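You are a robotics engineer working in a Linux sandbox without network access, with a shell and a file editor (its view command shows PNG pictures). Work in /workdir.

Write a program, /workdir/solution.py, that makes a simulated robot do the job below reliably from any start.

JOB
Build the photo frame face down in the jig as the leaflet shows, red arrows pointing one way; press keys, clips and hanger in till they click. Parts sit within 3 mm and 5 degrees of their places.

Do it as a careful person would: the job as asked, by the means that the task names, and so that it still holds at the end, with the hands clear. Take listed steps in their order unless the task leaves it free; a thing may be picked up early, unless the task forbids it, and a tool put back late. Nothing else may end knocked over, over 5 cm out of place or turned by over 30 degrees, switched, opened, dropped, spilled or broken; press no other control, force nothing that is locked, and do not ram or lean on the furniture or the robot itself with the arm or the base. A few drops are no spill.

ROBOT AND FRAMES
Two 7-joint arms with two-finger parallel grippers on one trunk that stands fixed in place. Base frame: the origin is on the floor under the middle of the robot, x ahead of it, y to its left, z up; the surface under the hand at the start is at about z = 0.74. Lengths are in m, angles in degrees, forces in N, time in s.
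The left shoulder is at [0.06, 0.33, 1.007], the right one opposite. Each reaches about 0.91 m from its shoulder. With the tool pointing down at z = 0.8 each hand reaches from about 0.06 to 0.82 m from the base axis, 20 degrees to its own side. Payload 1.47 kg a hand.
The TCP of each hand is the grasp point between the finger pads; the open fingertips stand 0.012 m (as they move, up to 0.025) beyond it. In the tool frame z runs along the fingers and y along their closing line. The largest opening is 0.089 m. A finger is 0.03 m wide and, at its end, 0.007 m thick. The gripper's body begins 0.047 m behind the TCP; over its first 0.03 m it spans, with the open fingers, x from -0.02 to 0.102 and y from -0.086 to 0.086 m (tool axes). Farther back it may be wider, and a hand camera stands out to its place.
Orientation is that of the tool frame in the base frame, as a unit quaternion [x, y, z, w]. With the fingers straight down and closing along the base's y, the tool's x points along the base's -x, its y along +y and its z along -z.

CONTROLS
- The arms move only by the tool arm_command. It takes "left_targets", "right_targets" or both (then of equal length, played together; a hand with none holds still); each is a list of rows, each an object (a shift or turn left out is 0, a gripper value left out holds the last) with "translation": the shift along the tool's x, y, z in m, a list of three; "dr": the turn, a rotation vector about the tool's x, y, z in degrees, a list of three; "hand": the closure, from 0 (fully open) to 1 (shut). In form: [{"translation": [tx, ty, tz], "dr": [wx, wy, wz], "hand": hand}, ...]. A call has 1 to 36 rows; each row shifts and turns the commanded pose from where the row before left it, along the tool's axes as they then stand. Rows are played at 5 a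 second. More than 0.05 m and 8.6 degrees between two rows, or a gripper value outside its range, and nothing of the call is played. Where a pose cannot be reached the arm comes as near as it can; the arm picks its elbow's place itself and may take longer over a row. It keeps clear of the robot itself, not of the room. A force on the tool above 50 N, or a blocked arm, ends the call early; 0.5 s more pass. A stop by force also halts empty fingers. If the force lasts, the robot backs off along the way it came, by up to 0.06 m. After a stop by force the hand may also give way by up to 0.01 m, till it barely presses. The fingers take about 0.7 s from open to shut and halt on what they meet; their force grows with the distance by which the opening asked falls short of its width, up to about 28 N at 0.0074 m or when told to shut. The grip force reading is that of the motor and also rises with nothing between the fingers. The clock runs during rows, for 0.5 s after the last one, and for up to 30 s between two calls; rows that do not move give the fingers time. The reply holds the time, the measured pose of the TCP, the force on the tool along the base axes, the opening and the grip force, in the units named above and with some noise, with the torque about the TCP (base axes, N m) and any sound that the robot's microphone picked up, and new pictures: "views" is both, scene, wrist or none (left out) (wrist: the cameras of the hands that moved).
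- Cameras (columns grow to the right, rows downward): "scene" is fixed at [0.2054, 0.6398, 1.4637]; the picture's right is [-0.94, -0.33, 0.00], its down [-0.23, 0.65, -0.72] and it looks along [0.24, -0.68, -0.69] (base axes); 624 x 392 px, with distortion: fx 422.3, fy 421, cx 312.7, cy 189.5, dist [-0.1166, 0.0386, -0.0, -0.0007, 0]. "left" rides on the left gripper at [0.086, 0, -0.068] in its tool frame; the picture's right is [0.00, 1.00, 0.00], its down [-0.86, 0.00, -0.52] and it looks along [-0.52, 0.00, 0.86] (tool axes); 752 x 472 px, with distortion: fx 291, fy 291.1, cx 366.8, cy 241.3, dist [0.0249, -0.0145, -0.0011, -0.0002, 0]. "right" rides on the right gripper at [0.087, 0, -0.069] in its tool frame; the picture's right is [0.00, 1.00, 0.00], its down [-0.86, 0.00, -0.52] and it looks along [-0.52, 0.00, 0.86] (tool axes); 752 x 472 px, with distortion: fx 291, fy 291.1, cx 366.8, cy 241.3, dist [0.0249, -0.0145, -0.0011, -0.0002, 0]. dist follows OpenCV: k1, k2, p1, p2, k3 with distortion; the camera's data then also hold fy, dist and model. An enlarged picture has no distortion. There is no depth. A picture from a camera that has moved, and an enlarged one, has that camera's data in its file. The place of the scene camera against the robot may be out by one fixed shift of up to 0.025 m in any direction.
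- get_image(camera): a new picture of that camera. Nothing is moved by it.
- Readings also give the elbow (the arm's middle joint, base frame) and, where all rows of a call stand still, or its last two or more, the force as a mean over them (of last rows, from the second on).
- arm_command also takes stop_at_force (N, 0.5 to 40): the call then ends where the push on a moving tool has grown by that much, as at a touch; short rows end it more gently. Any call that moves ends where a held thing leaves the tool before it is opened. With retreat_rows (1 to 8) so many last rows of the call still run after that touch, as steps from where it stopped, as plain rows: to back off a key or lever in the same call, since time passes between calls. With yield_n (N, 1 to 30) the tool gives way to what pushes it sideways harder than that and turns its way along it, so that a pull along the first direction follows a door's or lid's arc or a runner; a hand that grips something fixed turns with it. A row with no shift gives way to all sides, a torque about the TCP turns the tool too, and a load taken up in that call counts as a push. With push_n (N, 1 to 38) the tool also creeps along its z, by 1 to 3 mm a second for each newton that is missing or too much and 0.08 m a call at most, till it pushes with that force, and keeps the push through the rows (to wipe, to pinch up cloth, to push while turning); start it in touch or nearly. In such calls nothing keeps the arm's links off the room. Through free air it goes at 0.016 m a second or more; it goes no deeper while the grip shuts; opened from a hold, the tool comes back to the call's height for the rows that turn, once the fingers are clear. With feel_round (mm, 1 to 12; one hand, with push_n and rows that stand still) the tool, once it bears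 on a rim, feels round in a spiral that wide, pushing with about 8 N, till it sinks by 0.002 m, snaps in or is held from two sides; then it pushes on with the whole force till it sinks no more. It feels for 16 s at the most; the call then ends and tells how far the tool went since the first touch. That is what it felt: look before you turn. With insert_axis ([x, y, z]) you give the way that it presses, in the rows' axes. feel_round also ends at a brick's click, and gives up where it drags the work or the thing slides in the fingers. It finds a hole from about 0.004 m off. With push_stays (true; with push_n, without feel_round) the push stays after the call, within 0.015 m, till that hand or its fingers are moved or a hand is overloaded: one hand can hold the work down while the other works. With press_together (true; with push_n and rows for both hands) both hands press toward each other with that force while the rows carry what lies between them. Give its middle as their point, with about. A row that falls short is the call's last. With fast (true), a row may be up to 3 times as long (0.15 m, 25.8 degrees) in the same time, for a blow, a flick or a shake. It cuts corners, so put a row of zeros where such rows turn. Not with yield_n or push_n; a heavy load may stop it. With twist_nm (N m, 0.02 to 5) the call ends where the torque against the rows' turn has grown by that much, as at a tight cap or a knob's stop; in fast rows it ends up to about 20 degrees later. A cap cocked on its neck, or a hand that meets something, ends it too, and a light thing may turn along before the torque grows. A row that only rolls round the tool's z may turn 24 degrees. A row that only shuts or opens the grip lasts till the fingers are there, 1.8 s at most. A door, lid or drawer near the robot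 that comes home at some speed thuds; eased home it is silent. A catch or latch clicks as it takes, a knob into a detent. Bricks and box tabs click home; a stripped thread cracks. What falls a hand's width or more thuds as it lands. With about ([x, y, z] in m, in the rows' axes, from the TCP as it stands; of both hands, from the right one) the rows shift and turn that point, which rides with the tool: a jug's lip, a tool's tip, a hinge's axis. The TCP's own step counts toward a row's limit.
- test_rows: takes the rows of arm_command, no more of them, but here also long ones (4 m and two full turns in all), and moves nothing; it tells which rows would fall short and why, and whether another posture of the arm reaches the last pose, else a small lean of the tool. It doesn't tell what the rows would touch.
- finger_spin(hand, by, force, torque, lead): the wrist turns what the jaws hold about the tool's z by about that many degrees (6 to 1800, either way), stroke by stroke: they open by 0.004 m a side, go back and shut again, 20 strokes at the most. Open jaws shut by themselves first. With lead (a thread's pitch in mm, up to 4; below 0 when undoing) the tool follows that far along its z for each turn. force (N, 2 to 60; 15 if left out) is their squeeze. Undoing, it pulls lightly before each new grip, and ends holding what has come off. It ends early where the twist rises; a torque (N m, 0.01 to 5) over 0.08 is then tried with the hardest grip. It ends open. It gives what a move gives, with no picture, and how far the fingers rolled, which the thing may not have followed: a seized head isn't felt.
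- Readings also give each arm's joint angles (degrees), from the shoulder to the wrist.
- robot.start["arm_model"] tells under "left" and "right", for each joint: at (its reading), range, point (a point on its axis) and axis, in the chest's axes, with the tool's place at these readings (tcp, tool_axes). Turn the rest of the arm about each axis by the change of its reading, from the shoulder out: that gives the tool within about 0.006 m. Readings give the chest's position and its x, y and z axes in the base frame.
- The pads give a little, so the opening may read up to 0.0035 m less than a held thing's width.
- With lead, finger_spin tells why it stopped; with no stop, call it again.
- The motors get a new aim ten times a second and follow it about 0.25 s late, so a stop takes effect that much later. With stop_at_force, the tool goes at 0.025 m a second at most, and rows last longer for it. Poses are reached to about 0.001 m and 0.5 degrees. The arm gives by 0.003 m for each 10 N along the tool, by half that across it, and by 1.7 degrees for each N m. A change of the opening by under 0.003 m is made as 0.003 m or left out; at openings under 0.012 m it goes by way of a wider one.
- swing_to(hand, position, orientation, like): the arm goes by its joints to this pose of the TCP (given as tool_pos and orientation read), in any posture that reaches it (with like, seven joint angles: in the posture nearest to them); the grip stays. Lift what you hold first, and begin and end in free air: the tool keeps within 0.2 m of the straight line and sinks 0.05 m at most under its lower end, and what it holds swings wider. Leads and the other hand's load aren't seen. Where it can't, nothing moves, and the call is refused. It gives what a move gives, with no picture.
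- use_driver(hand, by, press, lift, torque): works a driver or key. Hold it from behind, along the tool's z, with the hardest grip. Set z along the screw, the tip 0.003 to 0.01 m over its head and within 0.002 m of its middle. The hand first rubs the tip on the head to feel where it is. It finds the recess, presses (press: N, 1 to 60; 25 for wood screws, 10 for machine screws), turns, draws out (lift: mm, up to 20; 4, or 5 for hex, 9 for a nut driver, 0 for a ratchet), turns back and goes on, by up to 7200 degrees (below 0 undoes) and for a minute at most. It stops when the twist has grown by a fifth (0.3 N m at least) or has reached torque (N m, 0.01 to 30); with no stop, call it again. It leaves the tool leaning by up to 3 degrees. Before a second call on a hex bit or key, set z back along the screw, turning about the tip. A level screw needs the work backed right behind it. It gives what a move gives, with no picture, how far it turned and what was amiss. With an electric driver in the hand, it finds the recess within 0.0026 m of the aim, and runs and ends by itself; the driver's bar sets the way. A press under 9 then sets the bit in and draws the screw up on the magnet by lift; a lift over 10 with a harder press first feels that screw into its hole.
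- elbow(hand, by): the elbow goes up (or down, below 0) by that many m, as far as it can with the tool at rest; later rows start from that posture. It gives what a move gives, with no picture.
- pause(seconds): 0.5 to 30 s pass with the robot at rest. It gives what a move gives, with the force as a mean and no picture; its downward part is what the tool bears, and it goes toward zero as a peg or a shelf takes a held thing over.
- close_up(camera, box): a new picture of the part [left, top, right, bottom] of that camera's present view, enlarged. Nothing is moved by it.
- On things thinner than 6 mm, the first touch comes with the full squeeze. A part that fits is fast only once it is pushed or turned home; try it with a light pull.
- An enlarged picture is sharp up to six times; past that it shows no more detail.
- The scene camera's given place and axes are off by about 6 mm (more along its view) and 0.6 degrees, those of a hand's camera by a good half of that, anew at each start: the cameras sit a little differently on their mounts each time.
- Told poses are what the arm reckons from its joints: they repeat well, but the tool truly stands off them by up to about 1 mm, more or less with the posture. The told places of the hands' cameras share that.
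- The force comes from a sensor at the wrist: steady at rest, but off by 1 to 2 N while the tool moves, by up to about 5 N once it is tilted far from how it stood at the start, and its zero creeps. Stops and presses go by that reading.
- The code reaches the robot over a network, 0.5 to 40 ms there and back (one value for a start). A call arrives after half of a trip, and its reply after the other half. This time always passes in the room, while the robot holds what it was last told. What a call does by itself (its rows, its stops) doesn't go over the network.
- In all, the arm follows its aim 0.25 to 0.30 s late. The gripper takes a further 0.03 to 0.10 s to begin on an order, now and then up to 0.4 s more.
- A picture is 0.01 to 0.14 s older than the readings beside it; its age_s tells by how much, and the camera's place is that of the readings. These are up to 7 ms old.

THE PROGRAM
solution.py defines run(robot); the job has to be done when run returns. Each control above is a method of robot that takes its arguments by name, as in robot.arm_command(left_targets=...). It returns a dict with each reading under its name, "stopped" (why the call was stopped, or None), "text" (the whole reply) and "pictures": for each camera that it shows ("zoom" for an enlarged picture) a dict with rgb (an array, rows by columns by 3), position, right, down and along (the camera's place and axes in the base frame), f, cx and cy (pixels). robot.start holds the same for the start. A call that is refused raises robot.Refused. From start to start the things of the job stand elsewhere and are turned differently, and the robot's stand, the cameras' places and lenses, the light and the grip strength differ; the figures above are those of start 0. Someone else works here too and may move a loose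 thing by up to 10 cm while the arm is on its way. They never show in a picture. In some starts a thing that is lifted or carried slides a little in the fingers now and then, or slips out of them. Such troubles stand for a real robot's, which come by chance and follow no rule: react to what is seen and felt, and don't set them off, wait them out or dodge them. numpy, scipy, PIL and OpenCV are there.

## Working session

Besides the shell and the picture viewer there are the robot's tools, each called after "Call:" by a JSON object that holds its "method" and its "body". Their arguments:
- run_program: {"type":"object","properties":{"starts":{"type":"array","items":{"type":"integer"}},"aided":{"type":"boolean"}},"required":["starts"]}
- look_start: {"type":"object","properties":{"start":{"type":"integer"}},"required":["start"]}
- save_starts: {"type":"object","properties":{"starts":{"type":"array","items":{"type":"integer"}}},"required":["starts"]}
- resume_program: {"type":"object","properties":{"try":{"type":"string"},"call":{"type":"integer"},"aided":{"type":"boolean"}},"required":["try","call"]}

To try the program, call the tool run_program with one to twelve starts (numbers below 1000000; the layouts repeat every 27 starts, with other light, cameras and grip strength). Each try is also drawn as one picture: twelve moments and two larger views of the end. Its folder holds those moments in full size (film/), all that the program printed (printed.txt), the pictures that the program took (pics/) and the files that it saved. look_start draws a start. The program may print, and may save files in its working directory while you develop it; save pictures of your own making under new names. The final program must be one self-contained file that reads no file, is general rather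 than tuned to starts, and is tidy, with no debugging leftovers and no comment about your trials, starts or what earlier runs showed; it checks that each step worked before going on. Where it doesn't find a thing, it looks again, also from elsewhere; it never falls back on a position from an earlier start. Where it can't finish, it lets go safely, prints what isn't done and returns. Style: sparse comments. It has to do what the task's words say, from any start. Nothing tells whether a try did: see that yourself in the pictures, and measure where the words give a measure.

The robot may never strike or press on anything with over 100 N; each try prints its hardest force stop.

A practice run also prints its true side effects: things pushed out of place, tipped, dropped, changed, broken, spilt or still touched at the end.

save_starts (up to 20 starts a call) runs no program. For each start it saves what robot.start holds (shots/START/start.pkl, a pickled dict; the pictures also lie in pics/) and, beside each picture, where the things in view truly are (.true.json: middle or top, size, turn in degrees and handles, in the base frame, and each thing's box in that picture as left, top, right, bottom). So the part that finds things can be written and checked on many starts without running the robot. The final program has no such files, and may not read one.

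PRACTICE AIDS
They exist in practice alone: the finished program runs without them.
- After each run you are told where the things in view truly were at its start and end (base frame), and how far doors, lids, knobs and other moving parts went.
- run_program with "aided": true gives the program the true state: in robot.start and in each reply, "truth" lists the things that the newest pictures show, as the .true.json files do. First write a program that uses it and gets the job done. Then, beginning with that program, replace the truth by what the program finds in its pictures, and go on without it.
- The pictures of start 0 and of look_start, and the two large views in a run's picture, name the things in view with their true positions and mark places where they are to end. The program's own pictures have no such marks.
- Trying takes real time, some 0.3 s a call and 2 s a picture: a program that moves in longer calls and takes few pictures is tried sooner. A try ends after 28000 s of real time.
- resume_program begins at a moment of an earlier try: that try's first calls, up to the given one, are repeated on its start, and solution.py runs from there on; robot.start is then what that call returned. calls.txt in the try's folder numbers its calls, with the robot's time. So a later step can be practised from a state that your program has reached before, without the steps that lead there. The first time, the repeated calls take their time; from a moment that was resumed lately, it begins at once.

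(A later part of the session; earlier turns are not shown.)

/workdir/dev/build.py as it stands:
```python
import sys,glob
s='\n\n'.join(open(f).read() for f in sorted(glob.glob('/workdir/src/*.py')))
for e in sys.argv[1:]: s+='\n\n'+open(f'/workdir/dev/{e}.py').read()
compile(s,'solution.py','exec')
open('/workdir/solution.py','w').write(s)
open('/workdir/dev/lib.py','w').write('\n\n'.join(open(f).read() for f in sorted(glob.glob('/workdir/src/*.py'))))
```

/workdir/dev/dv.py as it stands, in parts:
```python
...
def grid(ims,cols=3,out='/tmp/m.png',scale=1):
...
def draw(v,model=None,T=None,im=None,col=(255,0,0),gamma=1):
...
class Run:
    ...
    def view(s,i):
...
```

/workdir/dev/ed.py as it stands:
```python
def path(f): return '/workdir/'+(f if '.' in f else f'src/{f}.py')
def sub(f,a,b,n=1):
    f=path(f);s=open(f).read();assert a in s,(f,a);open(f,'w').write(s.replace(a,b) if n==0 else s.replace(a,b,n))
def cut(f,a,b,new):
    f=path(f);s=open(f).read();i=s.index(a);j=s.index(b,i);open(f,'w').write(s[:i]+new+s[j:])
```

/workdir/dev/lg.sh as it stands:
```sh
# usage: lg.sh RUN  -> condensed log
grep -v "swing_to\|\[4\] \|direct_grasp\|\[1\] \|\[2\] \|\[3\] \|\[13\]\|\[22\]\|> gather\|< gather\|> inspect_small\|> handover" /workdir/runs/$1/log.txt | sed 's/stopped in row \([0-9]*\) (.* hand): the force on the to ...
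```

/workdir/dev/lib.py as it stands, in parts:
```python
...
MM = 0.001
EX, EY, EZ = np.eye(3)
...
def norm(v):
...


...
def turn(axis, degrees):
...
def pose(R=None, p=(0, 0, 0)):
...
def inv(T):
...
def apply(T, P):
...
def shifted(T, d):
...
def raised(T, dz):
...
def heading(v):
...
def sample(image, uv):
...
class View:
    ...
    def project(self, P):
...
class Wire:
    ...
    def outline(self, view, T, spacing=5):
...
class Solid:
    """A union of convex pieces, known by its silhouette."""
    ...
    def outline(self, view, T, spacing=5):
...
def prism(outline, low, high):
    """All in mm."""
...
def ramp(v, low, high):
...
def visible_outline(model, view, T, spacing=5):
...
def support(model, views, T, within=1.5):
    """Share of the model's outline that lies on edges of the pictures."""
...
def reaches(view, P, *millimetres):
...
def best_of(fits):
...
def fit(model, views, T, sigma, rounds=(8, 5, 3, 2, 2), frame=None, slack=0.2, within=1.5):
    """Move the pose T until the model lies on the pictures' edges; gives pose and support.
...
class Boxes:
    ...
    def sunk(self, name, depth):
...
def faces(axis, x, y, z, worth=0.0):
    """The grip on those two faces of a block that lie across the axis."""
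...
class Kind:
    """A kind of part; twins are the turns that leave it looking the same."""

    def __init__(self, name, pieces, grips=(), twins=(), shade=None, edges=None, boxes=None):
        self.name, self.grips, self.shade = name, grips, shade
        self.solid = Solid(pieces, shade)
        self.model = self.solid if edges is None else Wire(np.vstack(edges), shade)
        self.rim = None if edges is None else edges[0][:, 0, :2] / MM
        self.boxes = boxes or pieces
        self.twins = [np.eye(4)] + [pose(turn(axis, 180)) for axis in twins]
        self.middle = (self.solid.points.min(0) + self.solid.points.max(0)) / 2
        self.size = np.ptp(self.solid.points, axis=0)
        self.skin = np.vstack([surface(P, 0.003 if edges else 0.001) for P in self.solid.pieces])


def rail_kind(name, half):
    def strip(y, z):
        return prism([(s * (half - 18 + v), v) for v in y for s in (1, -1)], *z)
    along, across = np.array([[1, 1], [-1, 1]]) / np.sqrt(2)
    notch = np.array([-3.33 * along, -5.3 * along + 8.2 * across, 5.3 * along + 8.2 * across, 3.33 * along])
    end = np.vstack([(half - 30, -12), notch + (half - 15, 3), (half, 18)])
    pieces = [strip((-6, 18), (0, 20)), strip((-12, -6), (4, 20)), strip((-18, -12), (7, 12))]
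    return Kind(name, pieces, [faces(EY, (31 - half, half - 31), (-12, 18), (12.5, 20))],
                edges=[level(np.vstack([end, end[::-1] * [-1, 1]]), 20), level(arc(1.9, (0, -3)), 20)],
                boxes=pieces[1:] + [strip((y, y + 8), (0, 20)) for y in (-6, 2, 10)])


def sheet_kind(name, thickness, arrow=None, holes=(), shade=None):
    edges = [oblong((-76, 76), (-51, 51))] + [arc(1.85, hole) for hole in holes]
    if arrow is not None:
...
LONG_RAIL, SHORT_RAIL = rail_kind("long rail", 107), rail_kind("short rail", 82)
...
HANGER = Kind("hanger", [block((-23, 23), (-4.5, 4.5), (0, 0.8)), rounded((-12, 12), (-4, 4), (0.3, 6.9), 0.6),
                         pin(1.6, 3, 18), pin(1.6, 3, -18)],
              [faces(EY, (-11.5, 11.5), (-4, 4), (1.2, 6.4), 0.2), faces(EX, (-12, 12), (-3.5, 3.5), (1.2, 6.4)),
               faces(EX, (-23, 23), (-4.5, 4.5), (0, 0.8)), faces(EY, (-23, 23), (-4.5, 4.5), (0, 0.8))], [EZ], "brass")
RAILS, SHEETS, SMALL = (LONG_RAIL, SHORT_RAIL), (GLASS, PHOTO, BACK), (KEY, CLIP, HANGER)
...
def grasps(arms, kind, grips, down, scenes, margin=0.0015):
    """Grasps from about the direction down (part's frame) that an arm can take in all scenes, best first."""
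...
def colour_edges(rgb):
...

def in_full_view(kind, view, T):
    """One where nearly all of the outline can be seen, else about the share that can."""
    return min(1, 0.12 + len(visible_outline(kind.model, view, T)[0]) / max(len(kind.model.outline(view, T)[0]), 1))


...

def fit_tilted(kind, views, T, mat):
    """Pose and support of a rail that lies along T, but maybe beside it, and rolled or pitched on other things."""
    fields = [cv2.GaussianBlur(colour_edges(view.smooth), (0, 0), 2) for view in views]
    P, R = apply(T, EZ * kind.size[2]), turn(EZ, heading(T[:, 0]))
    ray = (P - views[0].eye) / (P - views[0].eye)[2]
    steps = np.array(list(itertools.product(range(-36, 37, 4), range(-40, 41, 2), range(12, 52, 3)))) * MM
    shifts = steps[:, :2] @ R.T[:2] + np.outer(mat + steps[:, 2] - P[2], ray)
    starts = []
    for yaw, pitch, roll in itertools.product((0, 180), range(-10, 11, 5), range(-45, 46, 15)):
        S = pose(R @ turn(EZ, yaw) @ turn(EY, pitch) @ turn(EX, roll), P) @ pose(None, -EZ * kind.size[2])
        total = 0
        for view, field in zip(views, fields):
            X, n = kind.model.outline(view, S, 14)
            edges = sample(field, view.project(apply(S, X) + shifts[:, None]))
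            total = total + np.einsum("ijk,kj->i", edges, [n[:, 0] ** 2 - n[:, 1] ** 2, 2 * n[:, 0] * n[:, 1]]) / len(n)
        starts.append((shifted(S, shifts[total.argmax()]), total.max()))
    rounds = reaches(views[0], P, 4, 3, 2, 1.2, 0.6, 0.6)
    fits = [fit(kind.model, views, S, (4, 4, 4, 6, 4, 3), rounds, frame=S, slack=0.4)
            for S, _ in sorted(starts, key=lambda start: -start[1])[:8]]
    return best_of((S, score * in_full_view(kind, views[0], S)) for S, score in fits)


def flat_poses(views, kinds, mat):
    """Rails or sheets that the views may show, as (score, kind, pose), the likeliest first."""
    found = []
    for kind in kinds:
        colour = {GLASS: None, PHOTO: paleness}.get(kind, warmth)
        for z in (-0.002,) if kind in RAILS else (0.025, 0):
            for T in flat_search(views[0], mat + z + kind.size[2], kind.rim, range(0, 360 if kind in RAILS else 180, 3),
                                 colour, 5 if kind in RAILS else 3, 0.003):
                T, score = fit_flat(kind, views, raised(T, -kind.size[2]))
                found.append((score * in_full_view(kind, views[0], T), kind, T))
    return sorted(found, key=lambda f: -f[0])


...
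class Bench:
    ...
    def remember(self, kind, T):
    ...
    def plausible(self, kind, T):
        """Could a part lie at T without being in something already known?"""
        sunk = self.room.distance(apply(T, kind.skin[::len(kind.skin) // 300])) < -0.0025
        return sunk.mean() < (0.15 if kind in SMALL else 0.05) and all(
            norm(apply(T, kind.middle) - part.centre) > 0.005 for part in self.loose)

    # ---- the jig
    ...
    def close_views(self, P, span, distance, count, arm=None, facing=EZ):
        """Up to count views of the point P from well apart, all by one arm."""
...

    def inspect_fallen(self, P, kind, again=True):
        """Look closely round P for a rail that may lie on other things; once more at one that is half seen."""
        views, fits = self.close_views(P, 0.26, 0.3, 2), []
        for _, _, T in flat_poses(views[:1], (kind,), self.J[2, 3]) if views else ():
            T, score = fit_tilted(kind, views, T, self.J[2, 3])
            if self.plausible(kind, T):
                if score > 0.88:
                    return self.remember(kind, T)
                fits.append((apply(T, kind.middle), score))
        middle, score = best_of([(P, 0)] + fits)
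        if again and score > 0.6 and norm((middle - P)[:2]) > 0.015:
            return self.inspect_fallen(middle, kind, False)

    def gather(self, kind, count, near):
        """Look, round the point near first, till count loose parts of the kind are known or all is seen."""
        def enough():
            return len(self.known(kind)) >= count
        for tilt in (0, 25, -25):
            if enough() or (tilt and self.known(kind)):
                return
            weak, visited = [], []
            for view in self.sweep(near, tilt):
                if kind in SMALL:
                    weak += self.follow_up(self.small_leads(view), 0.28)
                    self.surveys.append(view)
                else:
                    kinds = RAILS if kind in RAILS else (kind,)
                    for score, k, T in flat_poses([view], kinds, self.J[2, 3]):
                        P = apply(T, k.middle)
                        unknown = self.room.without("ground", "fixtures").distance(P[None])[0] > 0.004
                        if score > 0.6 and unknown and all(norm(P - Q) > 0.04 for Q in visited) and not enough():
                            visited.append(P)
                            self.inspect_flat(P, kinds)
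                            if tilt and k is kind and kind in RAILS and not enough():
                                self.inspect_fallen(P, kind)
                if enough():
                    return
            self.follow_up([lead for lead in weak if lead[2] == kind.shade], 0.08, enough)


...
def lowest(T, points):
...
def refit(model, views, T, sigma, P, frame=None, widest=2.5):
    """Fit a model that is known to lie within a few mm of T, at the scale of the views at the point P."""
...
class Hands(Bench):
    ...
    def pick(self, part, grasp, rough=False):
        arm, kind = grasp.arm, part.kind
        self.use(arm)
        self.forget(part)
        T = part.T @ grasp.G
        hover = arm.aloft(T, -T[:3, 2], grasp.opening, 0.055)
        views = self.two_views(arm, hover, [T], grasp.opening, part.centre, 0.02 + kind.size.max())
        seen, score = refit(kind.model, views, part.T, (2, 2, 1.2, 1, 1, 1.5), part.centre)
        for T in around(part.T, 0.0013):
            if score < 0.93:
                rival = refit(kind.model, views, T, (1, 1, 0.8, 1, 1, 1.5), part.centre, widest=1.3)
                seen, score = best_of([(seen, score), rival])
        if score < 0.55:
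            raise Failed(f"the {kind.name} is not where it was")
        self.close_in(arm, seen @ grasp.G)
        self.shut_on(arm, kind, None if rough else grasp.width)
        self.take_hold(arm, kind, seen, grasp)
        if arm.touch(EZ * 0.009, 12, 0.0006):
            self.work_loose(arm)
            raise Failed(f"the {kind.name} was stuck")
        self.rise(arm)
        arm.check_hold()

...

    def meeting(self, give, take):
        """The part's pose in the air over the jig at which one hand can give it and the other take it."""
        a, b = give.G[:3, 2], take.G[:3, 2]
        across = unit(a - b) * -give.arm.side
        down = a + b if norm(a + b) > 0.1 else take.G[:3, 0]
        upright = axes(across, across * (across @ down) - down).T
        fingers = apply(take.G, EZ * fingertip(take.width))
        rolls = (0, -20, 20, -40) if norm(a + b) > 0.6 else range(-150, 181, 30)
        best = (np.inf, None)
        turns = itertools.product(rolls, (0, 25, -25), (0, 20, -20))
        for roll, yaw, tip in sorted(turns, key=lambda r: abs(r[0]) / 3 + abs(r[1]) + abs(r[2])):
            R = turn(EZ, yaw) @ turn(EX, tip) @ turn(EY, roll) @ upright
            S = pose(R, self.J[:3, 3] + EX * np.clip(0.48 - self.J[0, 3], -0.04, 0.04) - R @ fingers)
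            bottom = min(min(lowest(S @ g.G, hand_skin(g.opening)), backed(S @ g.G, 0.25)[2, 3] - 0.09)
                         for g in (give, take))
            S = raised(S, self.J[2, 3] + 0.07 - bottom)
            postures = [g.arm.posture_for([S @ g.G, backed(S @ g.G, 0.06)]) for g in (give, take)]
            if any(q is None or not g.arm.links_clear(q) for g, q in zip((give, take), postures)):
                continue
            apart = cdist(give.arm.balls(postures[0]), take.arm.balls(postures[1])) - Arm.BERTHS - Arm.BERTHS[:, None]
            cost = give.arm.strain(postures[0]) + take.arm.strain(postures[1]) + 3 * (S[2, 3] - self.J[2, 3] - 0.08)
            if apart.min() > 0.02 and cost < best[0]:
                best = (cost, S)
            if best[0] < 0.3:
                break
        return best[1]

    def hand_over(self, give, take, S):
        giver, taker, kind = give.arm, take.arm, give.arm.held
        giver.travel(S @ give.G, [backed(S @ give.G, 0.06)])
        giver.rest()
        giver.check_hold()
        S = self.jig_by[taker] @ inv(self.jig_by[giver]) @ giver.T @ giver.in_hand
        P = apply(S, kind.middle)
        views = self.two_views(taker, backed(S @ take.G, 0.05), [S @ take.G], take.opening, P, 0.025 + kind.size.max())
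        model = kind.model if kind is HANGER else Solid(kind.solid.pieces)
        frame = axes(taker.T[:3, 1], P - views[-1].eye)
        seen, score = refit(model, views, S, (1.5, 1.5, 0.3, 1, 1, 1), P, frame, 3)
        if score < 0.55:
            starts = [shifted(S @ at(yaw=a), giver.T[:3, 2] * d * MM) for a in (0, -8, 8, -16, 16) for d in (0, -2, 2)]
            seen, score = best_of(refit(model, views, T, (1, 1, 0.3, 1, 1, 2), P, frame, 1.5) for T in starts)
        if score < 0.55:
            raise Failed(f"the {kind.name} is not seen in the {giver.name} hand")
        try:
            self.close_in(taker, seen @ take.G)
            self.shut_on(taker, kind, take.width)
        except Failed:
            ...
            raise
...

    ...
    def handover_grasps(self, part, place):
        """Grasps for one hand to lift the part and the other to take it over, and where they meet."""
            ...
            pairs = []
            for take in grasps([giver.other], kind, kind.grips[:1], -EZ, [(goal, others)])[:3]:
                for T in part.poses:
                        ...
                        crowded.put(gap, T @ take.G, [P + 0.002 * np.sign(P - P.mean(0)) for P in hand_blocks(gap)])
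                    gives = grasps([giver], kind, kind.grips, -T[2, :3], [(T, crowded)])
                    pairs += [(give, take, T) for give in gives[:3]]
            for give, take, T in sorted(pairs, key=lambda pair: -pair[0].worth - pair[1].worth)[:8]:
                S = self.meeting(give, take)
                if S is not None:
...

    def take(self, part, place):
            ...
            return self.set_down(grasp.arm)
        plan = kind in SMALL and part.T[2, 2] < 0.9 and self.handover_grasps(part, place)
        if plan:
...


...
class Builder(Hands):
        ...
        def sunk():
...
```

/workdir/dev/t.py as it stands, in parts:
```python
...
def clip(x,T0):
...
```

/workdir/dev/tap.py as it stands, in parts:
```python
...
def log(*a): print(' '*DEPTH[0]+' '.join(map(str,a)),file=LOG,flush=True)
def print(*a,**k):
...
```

```bash
cd /workdir; bash dev/lg.sh 046_start266 | grep -v "inspect_small" | sed -n 61,110p | cut -c1-170; python3 - <<'E'
import sys;sys.path.insert(0,'dev')
from dv import *
r=Run('046_start266')
idx=[i for i,d in enumerate(r.D) if 215<d['call']<240];print([(i,r.D[i]['call']) for i in idx])
grid([draw(r.view(i)) for i in idx[:2]+idx[3:7]],3,scale=.7)
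E
```

```text
 # 304 l [] [47. 72.8 1042.6] [0.4, 0.7, 0.0] 0.0888 left hand out of reach, approached as far as the arm can: row 1 (row 1: the arm would meet the robot's body; short by
 # 305 l [] [47. 72.7 1042.6] [0.1, 0.6, 0.2] 0.0888 left hand out of reach, approached as far as the arm can: row 1 (row 1: the arm would meet the robot's body; short by
 < inspect_flat None 5.2s
 > inspect_flat #313 [-265. 48. 10.] [long rail short rail]
 > inspect_flat #319 [-245. 81. -3.] [long rail short rail]
 < inspect_flat None 3.9s
 > inspect_flat #346 [-256. 418. 7.] [long rail short rail]
 > inspect_flat #354 [-250. 374. 7.] [long rail short rail]
 > inspect_flat #364 [-261. 406. 15.] [long rail short rail]
 < inspect_flat None 3.4s
 < inspect_flat None 6.0s
 > inspect_flat #380 [27. -430. 5.] [long rail short rail]
 > inspect_flat #386 [6. -84. 0.] [long rail short rail]
 < inspect_flat None 3.6s
 > inspect_flat #402 [-76. -431. 15.] [long rail short rail]
 > inspect_flat #413 [-10. 123. 7.] [long rail short rail]
 > inspect_flat #420 [-43. 111. 18.] [long rail short rail]
 < inspect_flat None 4.3s
 > inspect_flat #428 [-55. 87. 4.] [long rail short rail]
 > inspect_flat #436 [-42. 124. 2.] [long rail short rail]
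 < inspect_flat None 3.7s
 > inspect_flat #447 [26. -85. 7.] [long rail short rail]
 > inspect_fallen #453 [26. -85. 7.] long rail
 < inspect_fallen <long rail [0. -64. 19.] up [-0. -0.01 1. ] > 21.3s
!!! Looking again: no way to take the long rail.
> inspect_fallen #459 [0. -64. 19.] long rail
< inspect_fallen <long rail [0. -64. 19.] up [0. -0.01 1. ] > 5.1s
!!! Looking again: no way to take the long rail.
> inspect_fallen #465 [0. -64. 19.] long rail
< inspect_fallen <long rail [0. -64. 19.] up [-0. -0.01 1. ] > 5.2s
!!! Looking again: no way to take the long rail.
> inspect_fallen #471 [0. -64. 19.] long rail
< inspect_fallen <long rail [0. -64. 19.] up [0. -0. 1.] > 5.3s
!!! Looking again: no way to take the long rail.
> inspect_fallen #477 [0. -64. 19.] long rail
< inspect_fallen <long rail [0. -64. 20.] up [0. -0.05 1. ] > 16.5s
!!! Looking again: no way to take the long rail.
> inspect_fallen #483 [0. -64. 20.] long rail
< inspect_fallen <long rail [0. -63. 20.] up [-0. -0.05 1. ] > 5.2s
!!! Looking again: no way to take the long rail.
> inspect_fallen #489 [0. -63. 20.] long rail
< inspect_fallen <long rail [0. -64. 19.] up [0. -0. 1.] > 5.2s
!!! Looking again: no way to take the long rail.
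> inspect_fallen #495 [0. -64. 19.] long rail
< inspect_fallen <long rail [0. -64. 19.] up [0. -0.01 1. ] > 11.9s
!!! Looking again: no way to take the long rail.
> inspect_fallen #501 [0. -64. 19.] long rail
< inspect_fallen <long rail [1. -64. 20.] up [0. -0.05 1. ] > 5.2s
!!! Looking again: no way to take the long rail.
> inspect_fallen #507 [1. -64. 20.] long rail
[(53, 218), (54, 221), (55, 224), (56, 227), (57, 232), (58, 237)]
```

View /tmp/m.png

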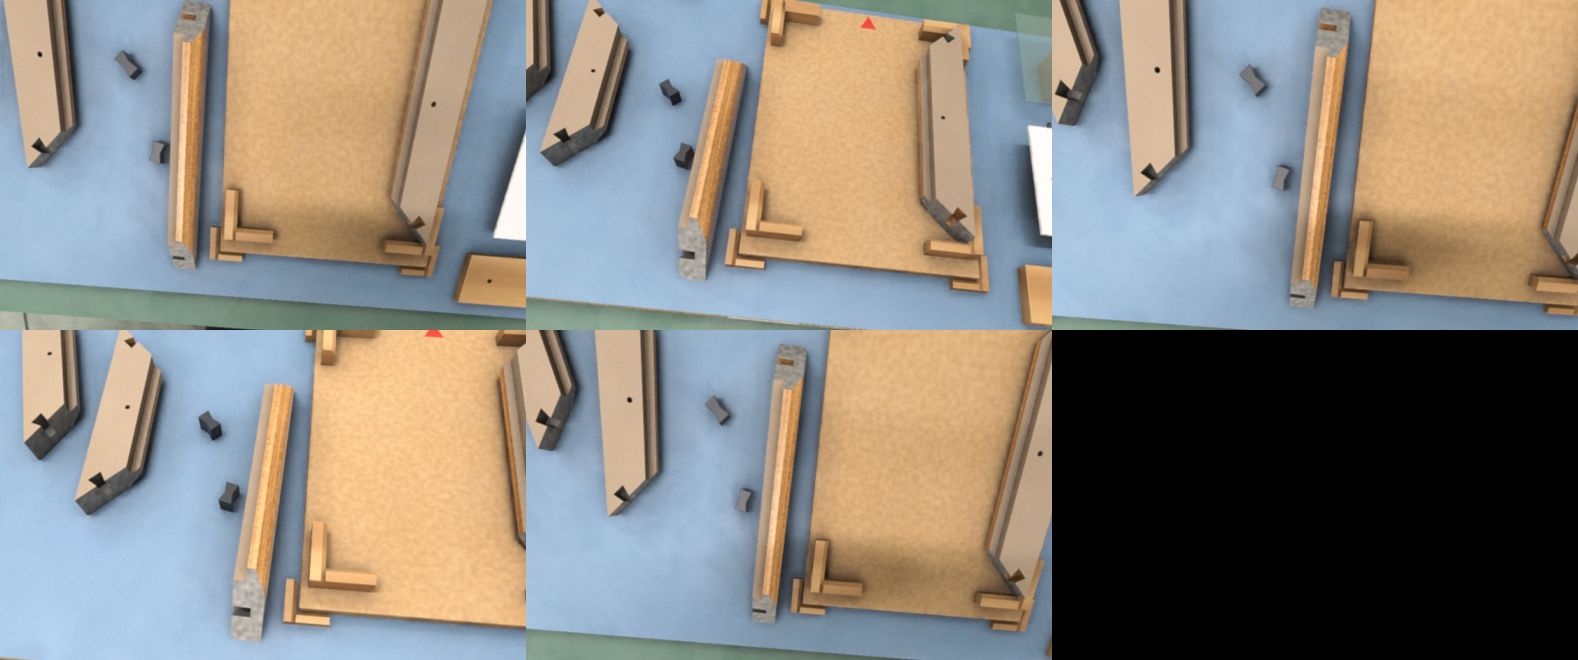

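```bash
cd /workdir; sed -n 28,122p src/c_arm.py; cat > dev/t2.py <<'E'
import sys;sys.path.insert(0,'/workdir/dev')
from dv import *
r=Run('046_start266');k=LONG_RAIL;vs=[r.view(i) for i in (53,54,57,58)];ims=[]
for yaw in (-2,178):
    R=turn(EZ,yaw)@turn(EX,-90);T=pose(R,np.array([.397,.044,.767])-R@k.middle)
    S,sc=fit(k.solid,vs,T,(3,3,3,5,3,3),(8,5,3,2,2));print(yaw,sc,apply(S,k.middle),S[2,:3],[round(support(k.solid,[v],S),2) for v in vs])
    for v in vs[:3:1]:
        im=draw(v,k.solid,S);uv=v.project(apply(S,k.solid.points));c=uv[np.argmax(uv[:,1])]
        x0,y0=int(np.clip(c[0]-70,0,600)),int(np.clip(c[1]-130,0,330));ims.append(cv2.resize(im[y0:y0+140,x0:x0+140],None,fx=3.4,fy=3.4,interpolation=cv2.INTER_CUBIC))
grid(ims,3)
E
python3 dev/t2.py
```

```text
    return finger_blocks(gap) + [block((-30, 30), (-51, 51), (-85, -46)),
                                 block((-37, 37), (-50, 50), (-150, -80)),
                                 block((-61, -35), (-18, 18), (-120, -80)),
                                 block((70, 110), (-18, 18), (-104, -60)),
                                 block((35, 85), (-7, 7), (-130, -88))]


def skin(P, step):
    """Points on the faces of an upright block."""
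    low, high = P.min(0), P.max(0)
    grid = np.stack(np.meshgrid(*[np.linspace(a, b, int(np.ceil((b - a) / step)) + 1)
                                  for a, b in zip(low, high)]), -1).reshape(-1, 3)
    return grid[(np.isclose(grid, low) | np.isclose(grid, high)).any(1)]


@functools.lru_cache(maxsize=300)
def _hand_skin(gap, step):
    return np.vstack([skin(P, step) for P in hand_blocks(gap)])


def hand_skin(gap, step=0.025):
    return _hand_skin(round(float(gap), 3), step)


@functools.lru_cache(maxsize=300)
def close_skin(gap):
    """Dense points on the fingers' ends, and sparser ones on the rest of the hand."""
    ends, rest = np.vstack([skin(P, 0.0024) for P in finger_blocks(gap)[:4]]), hand_skin(gap, 0.009)
    limit = fingertip(gap) - 0.026
    return ends[ends[:, 2] > limit], rest[rest[:, 2] < limit]


def hand_room(boxes, T, gap):
    """How far the hand at T stays off the boxes; all but the fingers' ends count 3.5 mm nearer."""
    ends, rest = close_skin(round(float(gap), 4))
    near = boxes.distance(apply(T, ends), 0.008).min()
    return near if near < 0 else min(near, boxes.distance(apply(T, rest), 0.0115).min() - 0.0035)


class Boxes:
    """Named obstacles."""

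    def __init__(self):
        self.named = {}
        self._all = None

    def put(self, name, T, pieces):
        self.named[name] = [(T @ pose(None, (P.min(0) + P.max(0)) / 2), np.ptp(P, axis=0) / 2) for P in pieces]
        self._all = None
        return self

    def drop(self, name):
        self.named.pop(name, None)
        self._all = None

    def without(self, *names):
        rest = Boxes()
        rest.named = {k: v for k, v in self.named.items() if k not in names}
        return rest

    def only(self, *names):
        return self.without(*set(self.named).difference(names))

    def sunk(self, name, depth):
        boxes = self.without()
        boxes.named[name] = [(raised(T, -depth), half) for T, half in self.named.get(name, ())]
        return boxes

    def corners(self):
        signs = np.array(list(itertools.product((-1, 1), repeat=3)))
        return [apply(T, signs * half) for boxes in self.named.values() for T, half in boxes]

    def near(self, P, horizon):
        if self._all is None:
            boxes = [b for group in self.named.values() for b in group]
            T, half = np.reshape([b[0] for b in boxes], (-1, 4, 4)), np.reshape([b[1] for b in boxes], (-1, 3))
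            self._all = T[:, :3, :3], T[:, :3, 3], half, np.einsum("nij,nj->ni", np.abs(T[:, :3, :3]), half)
        R, centre, half, extent = self._all
        near = ((centre - extent < P.max(0) + horizon) & (centre + extent > P.min(0) - horizon)).all(1)
        return R[near], centre[near, None], half[near, None]

    def distance(self, P, horizon=0.1):
        """Signed distance of each point to the nearest box, at most horizon."""
        R, centre, half = self.near(P, horizon)
        d = np.abs((P[None] - centre) @ R) - half
        return (norm(np.maximum(d, 0)) + np.minimum(d.max(2), 0)).min(0, initial=horizon)

    def hide(self, eye, P):
        """Which of the points lie behind a box, seen from eye?"""
        R, centre, half = self.near(np.vstack([P, eye]), 0)
        start, ray = (eye - centre) @ R, (P - eye)[None] @ R + 1e-9
        half = np.sign(ray) * np.maximum(half - 0.0004, 0.0002)
        enter, leave = ((-half - start) / ray).max(2), ((half - start) / ray).min(2)
        return ((enter < leave) & (enter > 0) & (enter < 1 - 0.0012 / norm(P - eye))).any(0)

-2 0.9833380705727376 [0.4  0.04 0.77] [ 0. -1.  0.] [np.float64(0.9), np.float64(0.98), np.float64(0.82), np.float64(0.97)]
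178 0.9656730750950085 [0.4  0.04 0.77] [ 0.   -1.    0.04] [np.float64(0.83), np.float64(0.96), np.float64(0.73), np.float64(0.99)]
```

View /tmp/m.png

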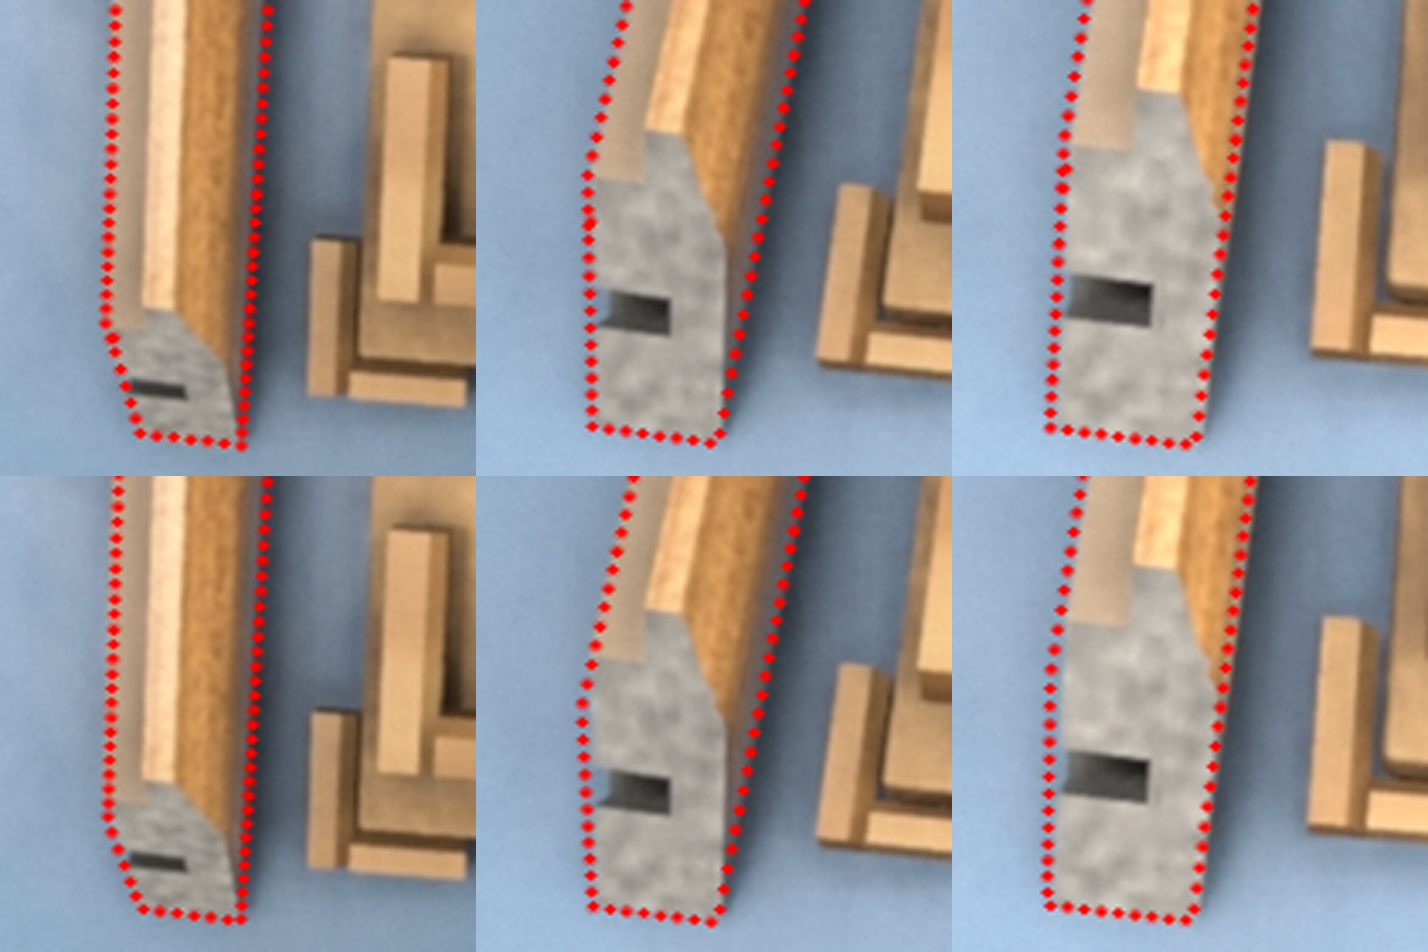

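```bash
cd /workdir/dev; cat > t2.py <<'E'
from ed import *
cut('f_find','def fit_tilted(','def flat_poses(','''def slots_shown(kind, views, T):
    """Only the slots in its mitres tell which way a rail on its side faces; one if they show where they should."""
    P = apply(T, [[s * (kind.size[0] / 2 - d), 0.018 - d, 0.015] for d in (0.015, 0.007) for s in (1, -1)])
    colours = np.log([sample(view.smooth, view.project(P)) + 20 for view in views])
    return ramp(norm(colours[:, :2] - colours[:, 2:]).mean(), 0, 0.3)


def fit_fallen(kind, views, T, mat, overturned):
    """Pose and support of a rail that lies along or beside T, tilted on other things; or on its side or back."""
    model, rolls = (kind.solid, (-105, -90, -75, 165, 180, 195)) if overturned else (kind.model, range(-45, 46, 15))
    fields = [cv2.GaussianBlur(colour_edges(view.smooth), (0, 0), 2) for view in views]
    P, R = apply(T, kind.middle), turn(EZ, heading(T[:, 0]))
    ray = (P - views[0].eye) / (P - views[0].eye)[2]
    steps = np.array(list(itertools.product(range(-36, 37, 4), range(-40, 41, 2), range(2, 42, 3)))) * MM
    shifts = steps[:, :2] @ R.T[:2] + np.outer(mat + steps[:, 2] - P[2], ray)
    starts = []
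    for yaw, pitch, roll in itertools.product((0, 180), range(-10, 11, 5), rolls):
        S = pose(R @ turn(EZ, yaw) @ turn(EY, pitch) @ turn(EX, roll), P) @ pose(None, -kind.middle)
        total = 0
        for view, field in zip(views, fields):
            X, n = model.outline(view, S, 14)
            edges = sample(field, view.project(apply(S, X) + shifts[:, None]))
            total = total + np.einsum("ijk,kj->i", edges, [n[:, 0] ** 2 - n[:, 1] ** 2, 2 * n[:, 0] * n[:, 1]]) / len(n)
        starts.append((shifted(S, shifts[total.argmax()]), total.max()))
    rounds = reaches(views[0], P, 4, 3, 2, 1.2, 0.6, 0.6)
    fits = [fit(model, views, S, (4, 4, 4, 6, 4, 3), rounds, frame=S, slack=0.4)
            for S, _ in sorted(starts, key=lambda start: -start[1])[:8]]
    return best_of((S, score * in_full_view(model, views[0], S) * (slots_shown(kind, views, S) if S[2, 1] < -0.9 else 1))
                   for S, score in fits)


''')
sub('f_find','''def in_full_view(kind, view, T):''','''def in_full_view(model, view, T):''')
sub('f_find','''len(visible_outline(kind.model, view, T)[0]) / max(len(kind.model.outline(view, T)[0]), 1))''','''len(visible_outline(model, view, T)[0]) / max(len(model.outline(view, T)[0]), 1))''')
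sub('f_find','in_full_view(kind, views[0], T), kind, T)','in_full_view(kind.model, views[0], T), kind, T)')
cut('g_bench','    def inspect_fallen(','    def gather(','''    def inspect_fallen(self, P, kind, again=True):
        """Look closely round P for a rail that may lie anyhow; once more at one that is half seen."""
        views, fits = self.close_views(P, 0.26, 0.3, 2), [(P, 0)]
        leads = flat_poses(views[:1], (kind,), self.J[2, 3]) if views else []
        for overturned, (_, _, T) in itertools.product((False, True), leads):
            T, score = fit_fallen(kind, views, T, self.J[2, 3], overturned)
            if self.plausible(kind, T):
                if score > 0.88:
                    return self.remember(kind, T)
                fits.append((apply(T, kind.middle), score))
        middle, score = best_of(fits)
        if again and score > 0.6 and norm((middle - P)[:2]) > 0.015:
            return self.inspect_fallen(middle, kind, False)

''')
sub('g_bench','''        return sunk.mean() < (0.15 if kind in SMALL else 0.05) and all(
            norm(apply(T, kind.middle) - part.centre) > 0.005 for part in self.loose)
''','''        known = [part.centre for part in self.loose] + [apply(self.J @ S, k.middle) for k, S in self.home.values()
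                                                        if k is kind]
        return sunk.mean() < (0.15 if kind in SMALL else 0.05) and all(
            norm(apply(T, kind.middle) - centre) > 0.005 for centre in known)
''')
sub('d_parts','''    """A kind of part; twins are the turns that leave it looking the same."""
''','''    """A kind of part; twins are the turns that leave it looking the same; passing, the grips to give and take it."""
''')
sub('d_parts','''        self.name, self.grips, self.shade = name, grips, shade
''','''        self.name, self.grips, self.shade = name, grips, shade
        self.passing = grips, grips[:1]
''')
sub('d_parts','''        return prism([(s * (half - 18 + v), v) for v in y for s in (1, -1)], *z)
''','''        return prism([(s * (half - 18 + v), v) for v in y for s in (1, -1)], *z)

    def grips(*x):
        return [faces(EY, x, (-12, 18), (12.5, 20)), faces(EZ, x, (-6, 18), (0, 20)),
                faces(EY, x, (-18, 18), (7, 12), -0.3)]
''')
sub('d_parts','''    return Kind(name, pieces, [faces(EY, (31 - half, half - 31), (-12, 18), (12.5, 20))],
''','''    kind = Kind(name, pieces, grips(31 - half, half - 31),
''')
sub('d_parts','''for y in (-6, 2, 10)])
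''','''for y in (-6, 2, 10)])
    ends = grips(-48, -20) + grips(20, 48)
    kind.passing = ends, ends[::3]
    return kind
''')
sub('h_hands','''            for take in grasps([giver.other], kind, kind.grips[:1], -EZ, [(goal, others)])[:3]:''','''            for take in grasps([giver.other], kind, kind.passing[1], -EZ, [(goal, others)])[:4]:''')
sub('h_hands','''gives = grasps([giver], kind, kind.grips, -T[2, :3], [(T, crowded)])''','''gives = grasps([giver], kind, kind.passing[0], -T[2, :3], [(T, crowded)])''')
sub('h_hands','S = self.meeting(give, take)','S = self.meeting(kind, give, take)')
sub('h_hands','def meeting(self, give, take):','def meeting(self, kind, give, take):')
sub('h_hands','''            S = raised(S, self.J[2, 3] + 0.07 - bottom)
''','''            S = raised(S, self.J[2, 3] + 0.07 - min(bottom, lowest(S, kind.solid.points)))
''')
sub('h_hands','model = kind.model if kind is HANGER else Solid(kind.solid.pieces)','model = Solid(kind.solid.pieces) if kind.shade == "dark" else kind.model')
sub('h_hands','plan = kind in SMALL and part.T[2, 2] < 0.9 and self.handover_grasps(part, place)','plan = part.T[2, 2] < (0.9 if kind in SMALL else 0.45) and self.handover_grasps(part, place)')
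sub('h_hands','''        seen, score = refit(kind.model, views, part.T, (2, 2, 1.2, 1, 1, 1.5), part.centre)
''','''        model = kind.model if part.T[2, 2] > 0.45 else kind.solid
        seen, score = refit(model, views, part.T, (2, 2, 1.2, 1, 1, 1.5), part.centre)
''')
sub('h_hands','rival = refit(kind.model, views, T, (1, 1, 0.8','rival = refit(model, views, T, (1, 1, 0.8')
E
python3 t2.py; cd ..; python3 dev/build.py tap; python3 dev/lint.py | tail -3
cat > dev/t3.py <<'E'
import sys,time;sys.path.insert(0,'/workdir/dev')
from dv import *
import lib
_s=lib.slots_shown
def spy(kind,views,T):
    P = apply(T, [[s * (kind.size[0] / 2 - d), 0.018 - d, 0.015] for d in (0.015, 0.007) for s in (1, -1)])
    c=np.log([sample(view.smooth, view.project(P)) + 20 for view in views]);LOGS.append((round(heading(T[:,0])),round(float(norm(c[:,:2]-c[:,2:]).mean()),2)));return _s(kind,views,T)
lib.slots_shown=spy
for name,pairs in (('046_start266',((53,54),(56,57))),('040_start218',((9,10),))):
  r=Run(name);J=r.extra;k=LONG_RAIL
  for pair in pairs:
    vs=[r.view(i) for i in pair]
    for sc,_,T in flat_poses(vs[:1],(k,),J[2,3]):
        o=[];LOGS=[];t=time.time()
        for ov in (False,True):
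            S,s=fit_fallen(k,vs,T,J[2,3],ov);o+=[round(s,2),(apply(inv(J)@S,k.middle)*1000).round(),round(heading(S[:,0])),S[2,:3]]
        print(pair,round(sc,2),*o,LOGS[:4],'%.0fs'%(time.time()-t))
E
python3 dev/t3.py
```

```text
unused run
unused run
no attr set() | lines 2634 longest 121
(53, 54) 0.89 0.84 [-49. 135.  11.] 178 [ 0.02 -0.69  0.72] 0.6 [-39. 127.  14.] -1 [-0.05 -1.    0.01] [(0, 0.13), (-1, 0.14), (-2, 0.61), (178, 0.15)] 7s
(53, 54) 0.62 0.88 [-37. 135.   9.] 179 [ 0.07 -0.68  0.73] 0.64 [-45. 107.   5.] 0 [ 0.09 -0.99  0.12] [(179, 0.1), (0, 0.09), (178, 0.12), (0, 0.39)] 7s
(53, 54) 0.58 0.54 [-112.  -15.    7.] 90 [ 0.04 -0.5   0.86] 0.72 [-118.   -4.   24.] 90 [ 0.   -0.97  0.26] [(-90, 0.13), (-88, 0.52), (-90, 0.31), (90, 0.66)] 6s
(53, 54) 0.49 0.64 [-33. 112.  13.] 5 [-0.17 -0.54  0.82] 0.52 [-38. 118.  21.] 7 [-0.15 -0.99  0.08] [(-173, 0.28), (-174, 0.2), (-173, 0.33), (-174, 0.17)] 7s
(53, 54) 0.0 0.81 [  0. -64.  20.] -179 [-0.    0.01  1.  ] 0.59 [-18. -62.  44.] 0 [-0.03 -0.99 -0.11] [(0, 0.45), (2, 0.61), (-179, 0.24), (-178, 0.64)] 7s
(56, 57) 0.7 0.87 [-42. 134.   8.] 178 [ 0.02 -0.7   0.72] 0.25 [-47. 104.  -0.] -2 [ 0.01 -1.   -0.02] [(-2, 0.18), (-2, 0.1), (178, 0.06), (-2, 0.18)] 8s
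(56, 57) 0.61 0.29 [ 54. 219.   6.] -178 [0.06 0.63 0.77] 0.49 [ 33. 236.  11.] -180 [ 0.    0.05 -1.  ] [(1, 0.07), (-180, 0.04), (0, 0.37)] 9s
(56, 57) 0.56 0.82 [-56. 134.   9.] 178 [ 0.01 -0.7   0.71] 1.0 [-48. 125.  19.] -2 [-0.01 -1.   -0.01] [(178, 0.08), (178, 0.06), (178, 0.08), (-2, 0.85)] 8s
(56, 57) 0.33 0.39 [-112.  -14.   12.] 90 [-0.07 -0.5   0.86] 0.66 [-118.  -12.   19.] 90 [ 0.04 -0.95  0.31] [(-91, 0.31), (88, 0.35), (-90, 0.46), (-92, 0.23)] 7s
(56, 57) 0.32 0.49 [-67. 124.   4.] -9 [-0.09  0.81  0.57] 0.48 [-54. 117.   1.] 171 [-0.17 -0.98  0.07] [(-11, 0.12), (171, 0.28), (170, 0.15), (-8, 0.05)] 7s
(9, 10) 0.73 0.96 [-43. 277.  27.] 68 [-0.15 -0.07  0.99] 0.9 [-43. 277.  26.] -112 [ 0.15 -0.08 -0.99] [] 8s
(9, 10) 0.54 0.42 [ 51. 243.  11.] 180 [ 0.01 -0.01  1.  ] 0.34 [ 82. 267.  -0.] 0 [-0.27 -0.88  0.39] [(-180, 0.2), (-3, 0.3), (-180, 0.17), (0, 0.19)] 9s
(9, 10) 0.53 0.6 [ 15. 117.  21.] 180 [-0.   -0.82  0.57] 0.44 [-1. 82.  9.] 0 [-0.09 -0.26 -0.96] [(0, 0.03), (-1, 0.04), (0, 0.04), (0, 0.14)] 8s
(9, 10) 0.47 0.55 [-77. 231.   2.] 68 [-0.09  0.66  0.75] 0.62 [-62. 235.  30.] 68 [-0.15 -0.21 -0.97] [] 8s
(9, 10) 0.32 0.37 [ 40. 117.   2.] 180 [ 0.01 -0.55  0.84] 0.27 [35. 82.  8.] -1 [ 0.   -0.36 -0.93] [(-2, 0.03), (-2, 0.02), (0, 0.07), (1, 0.06)] 8s
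```

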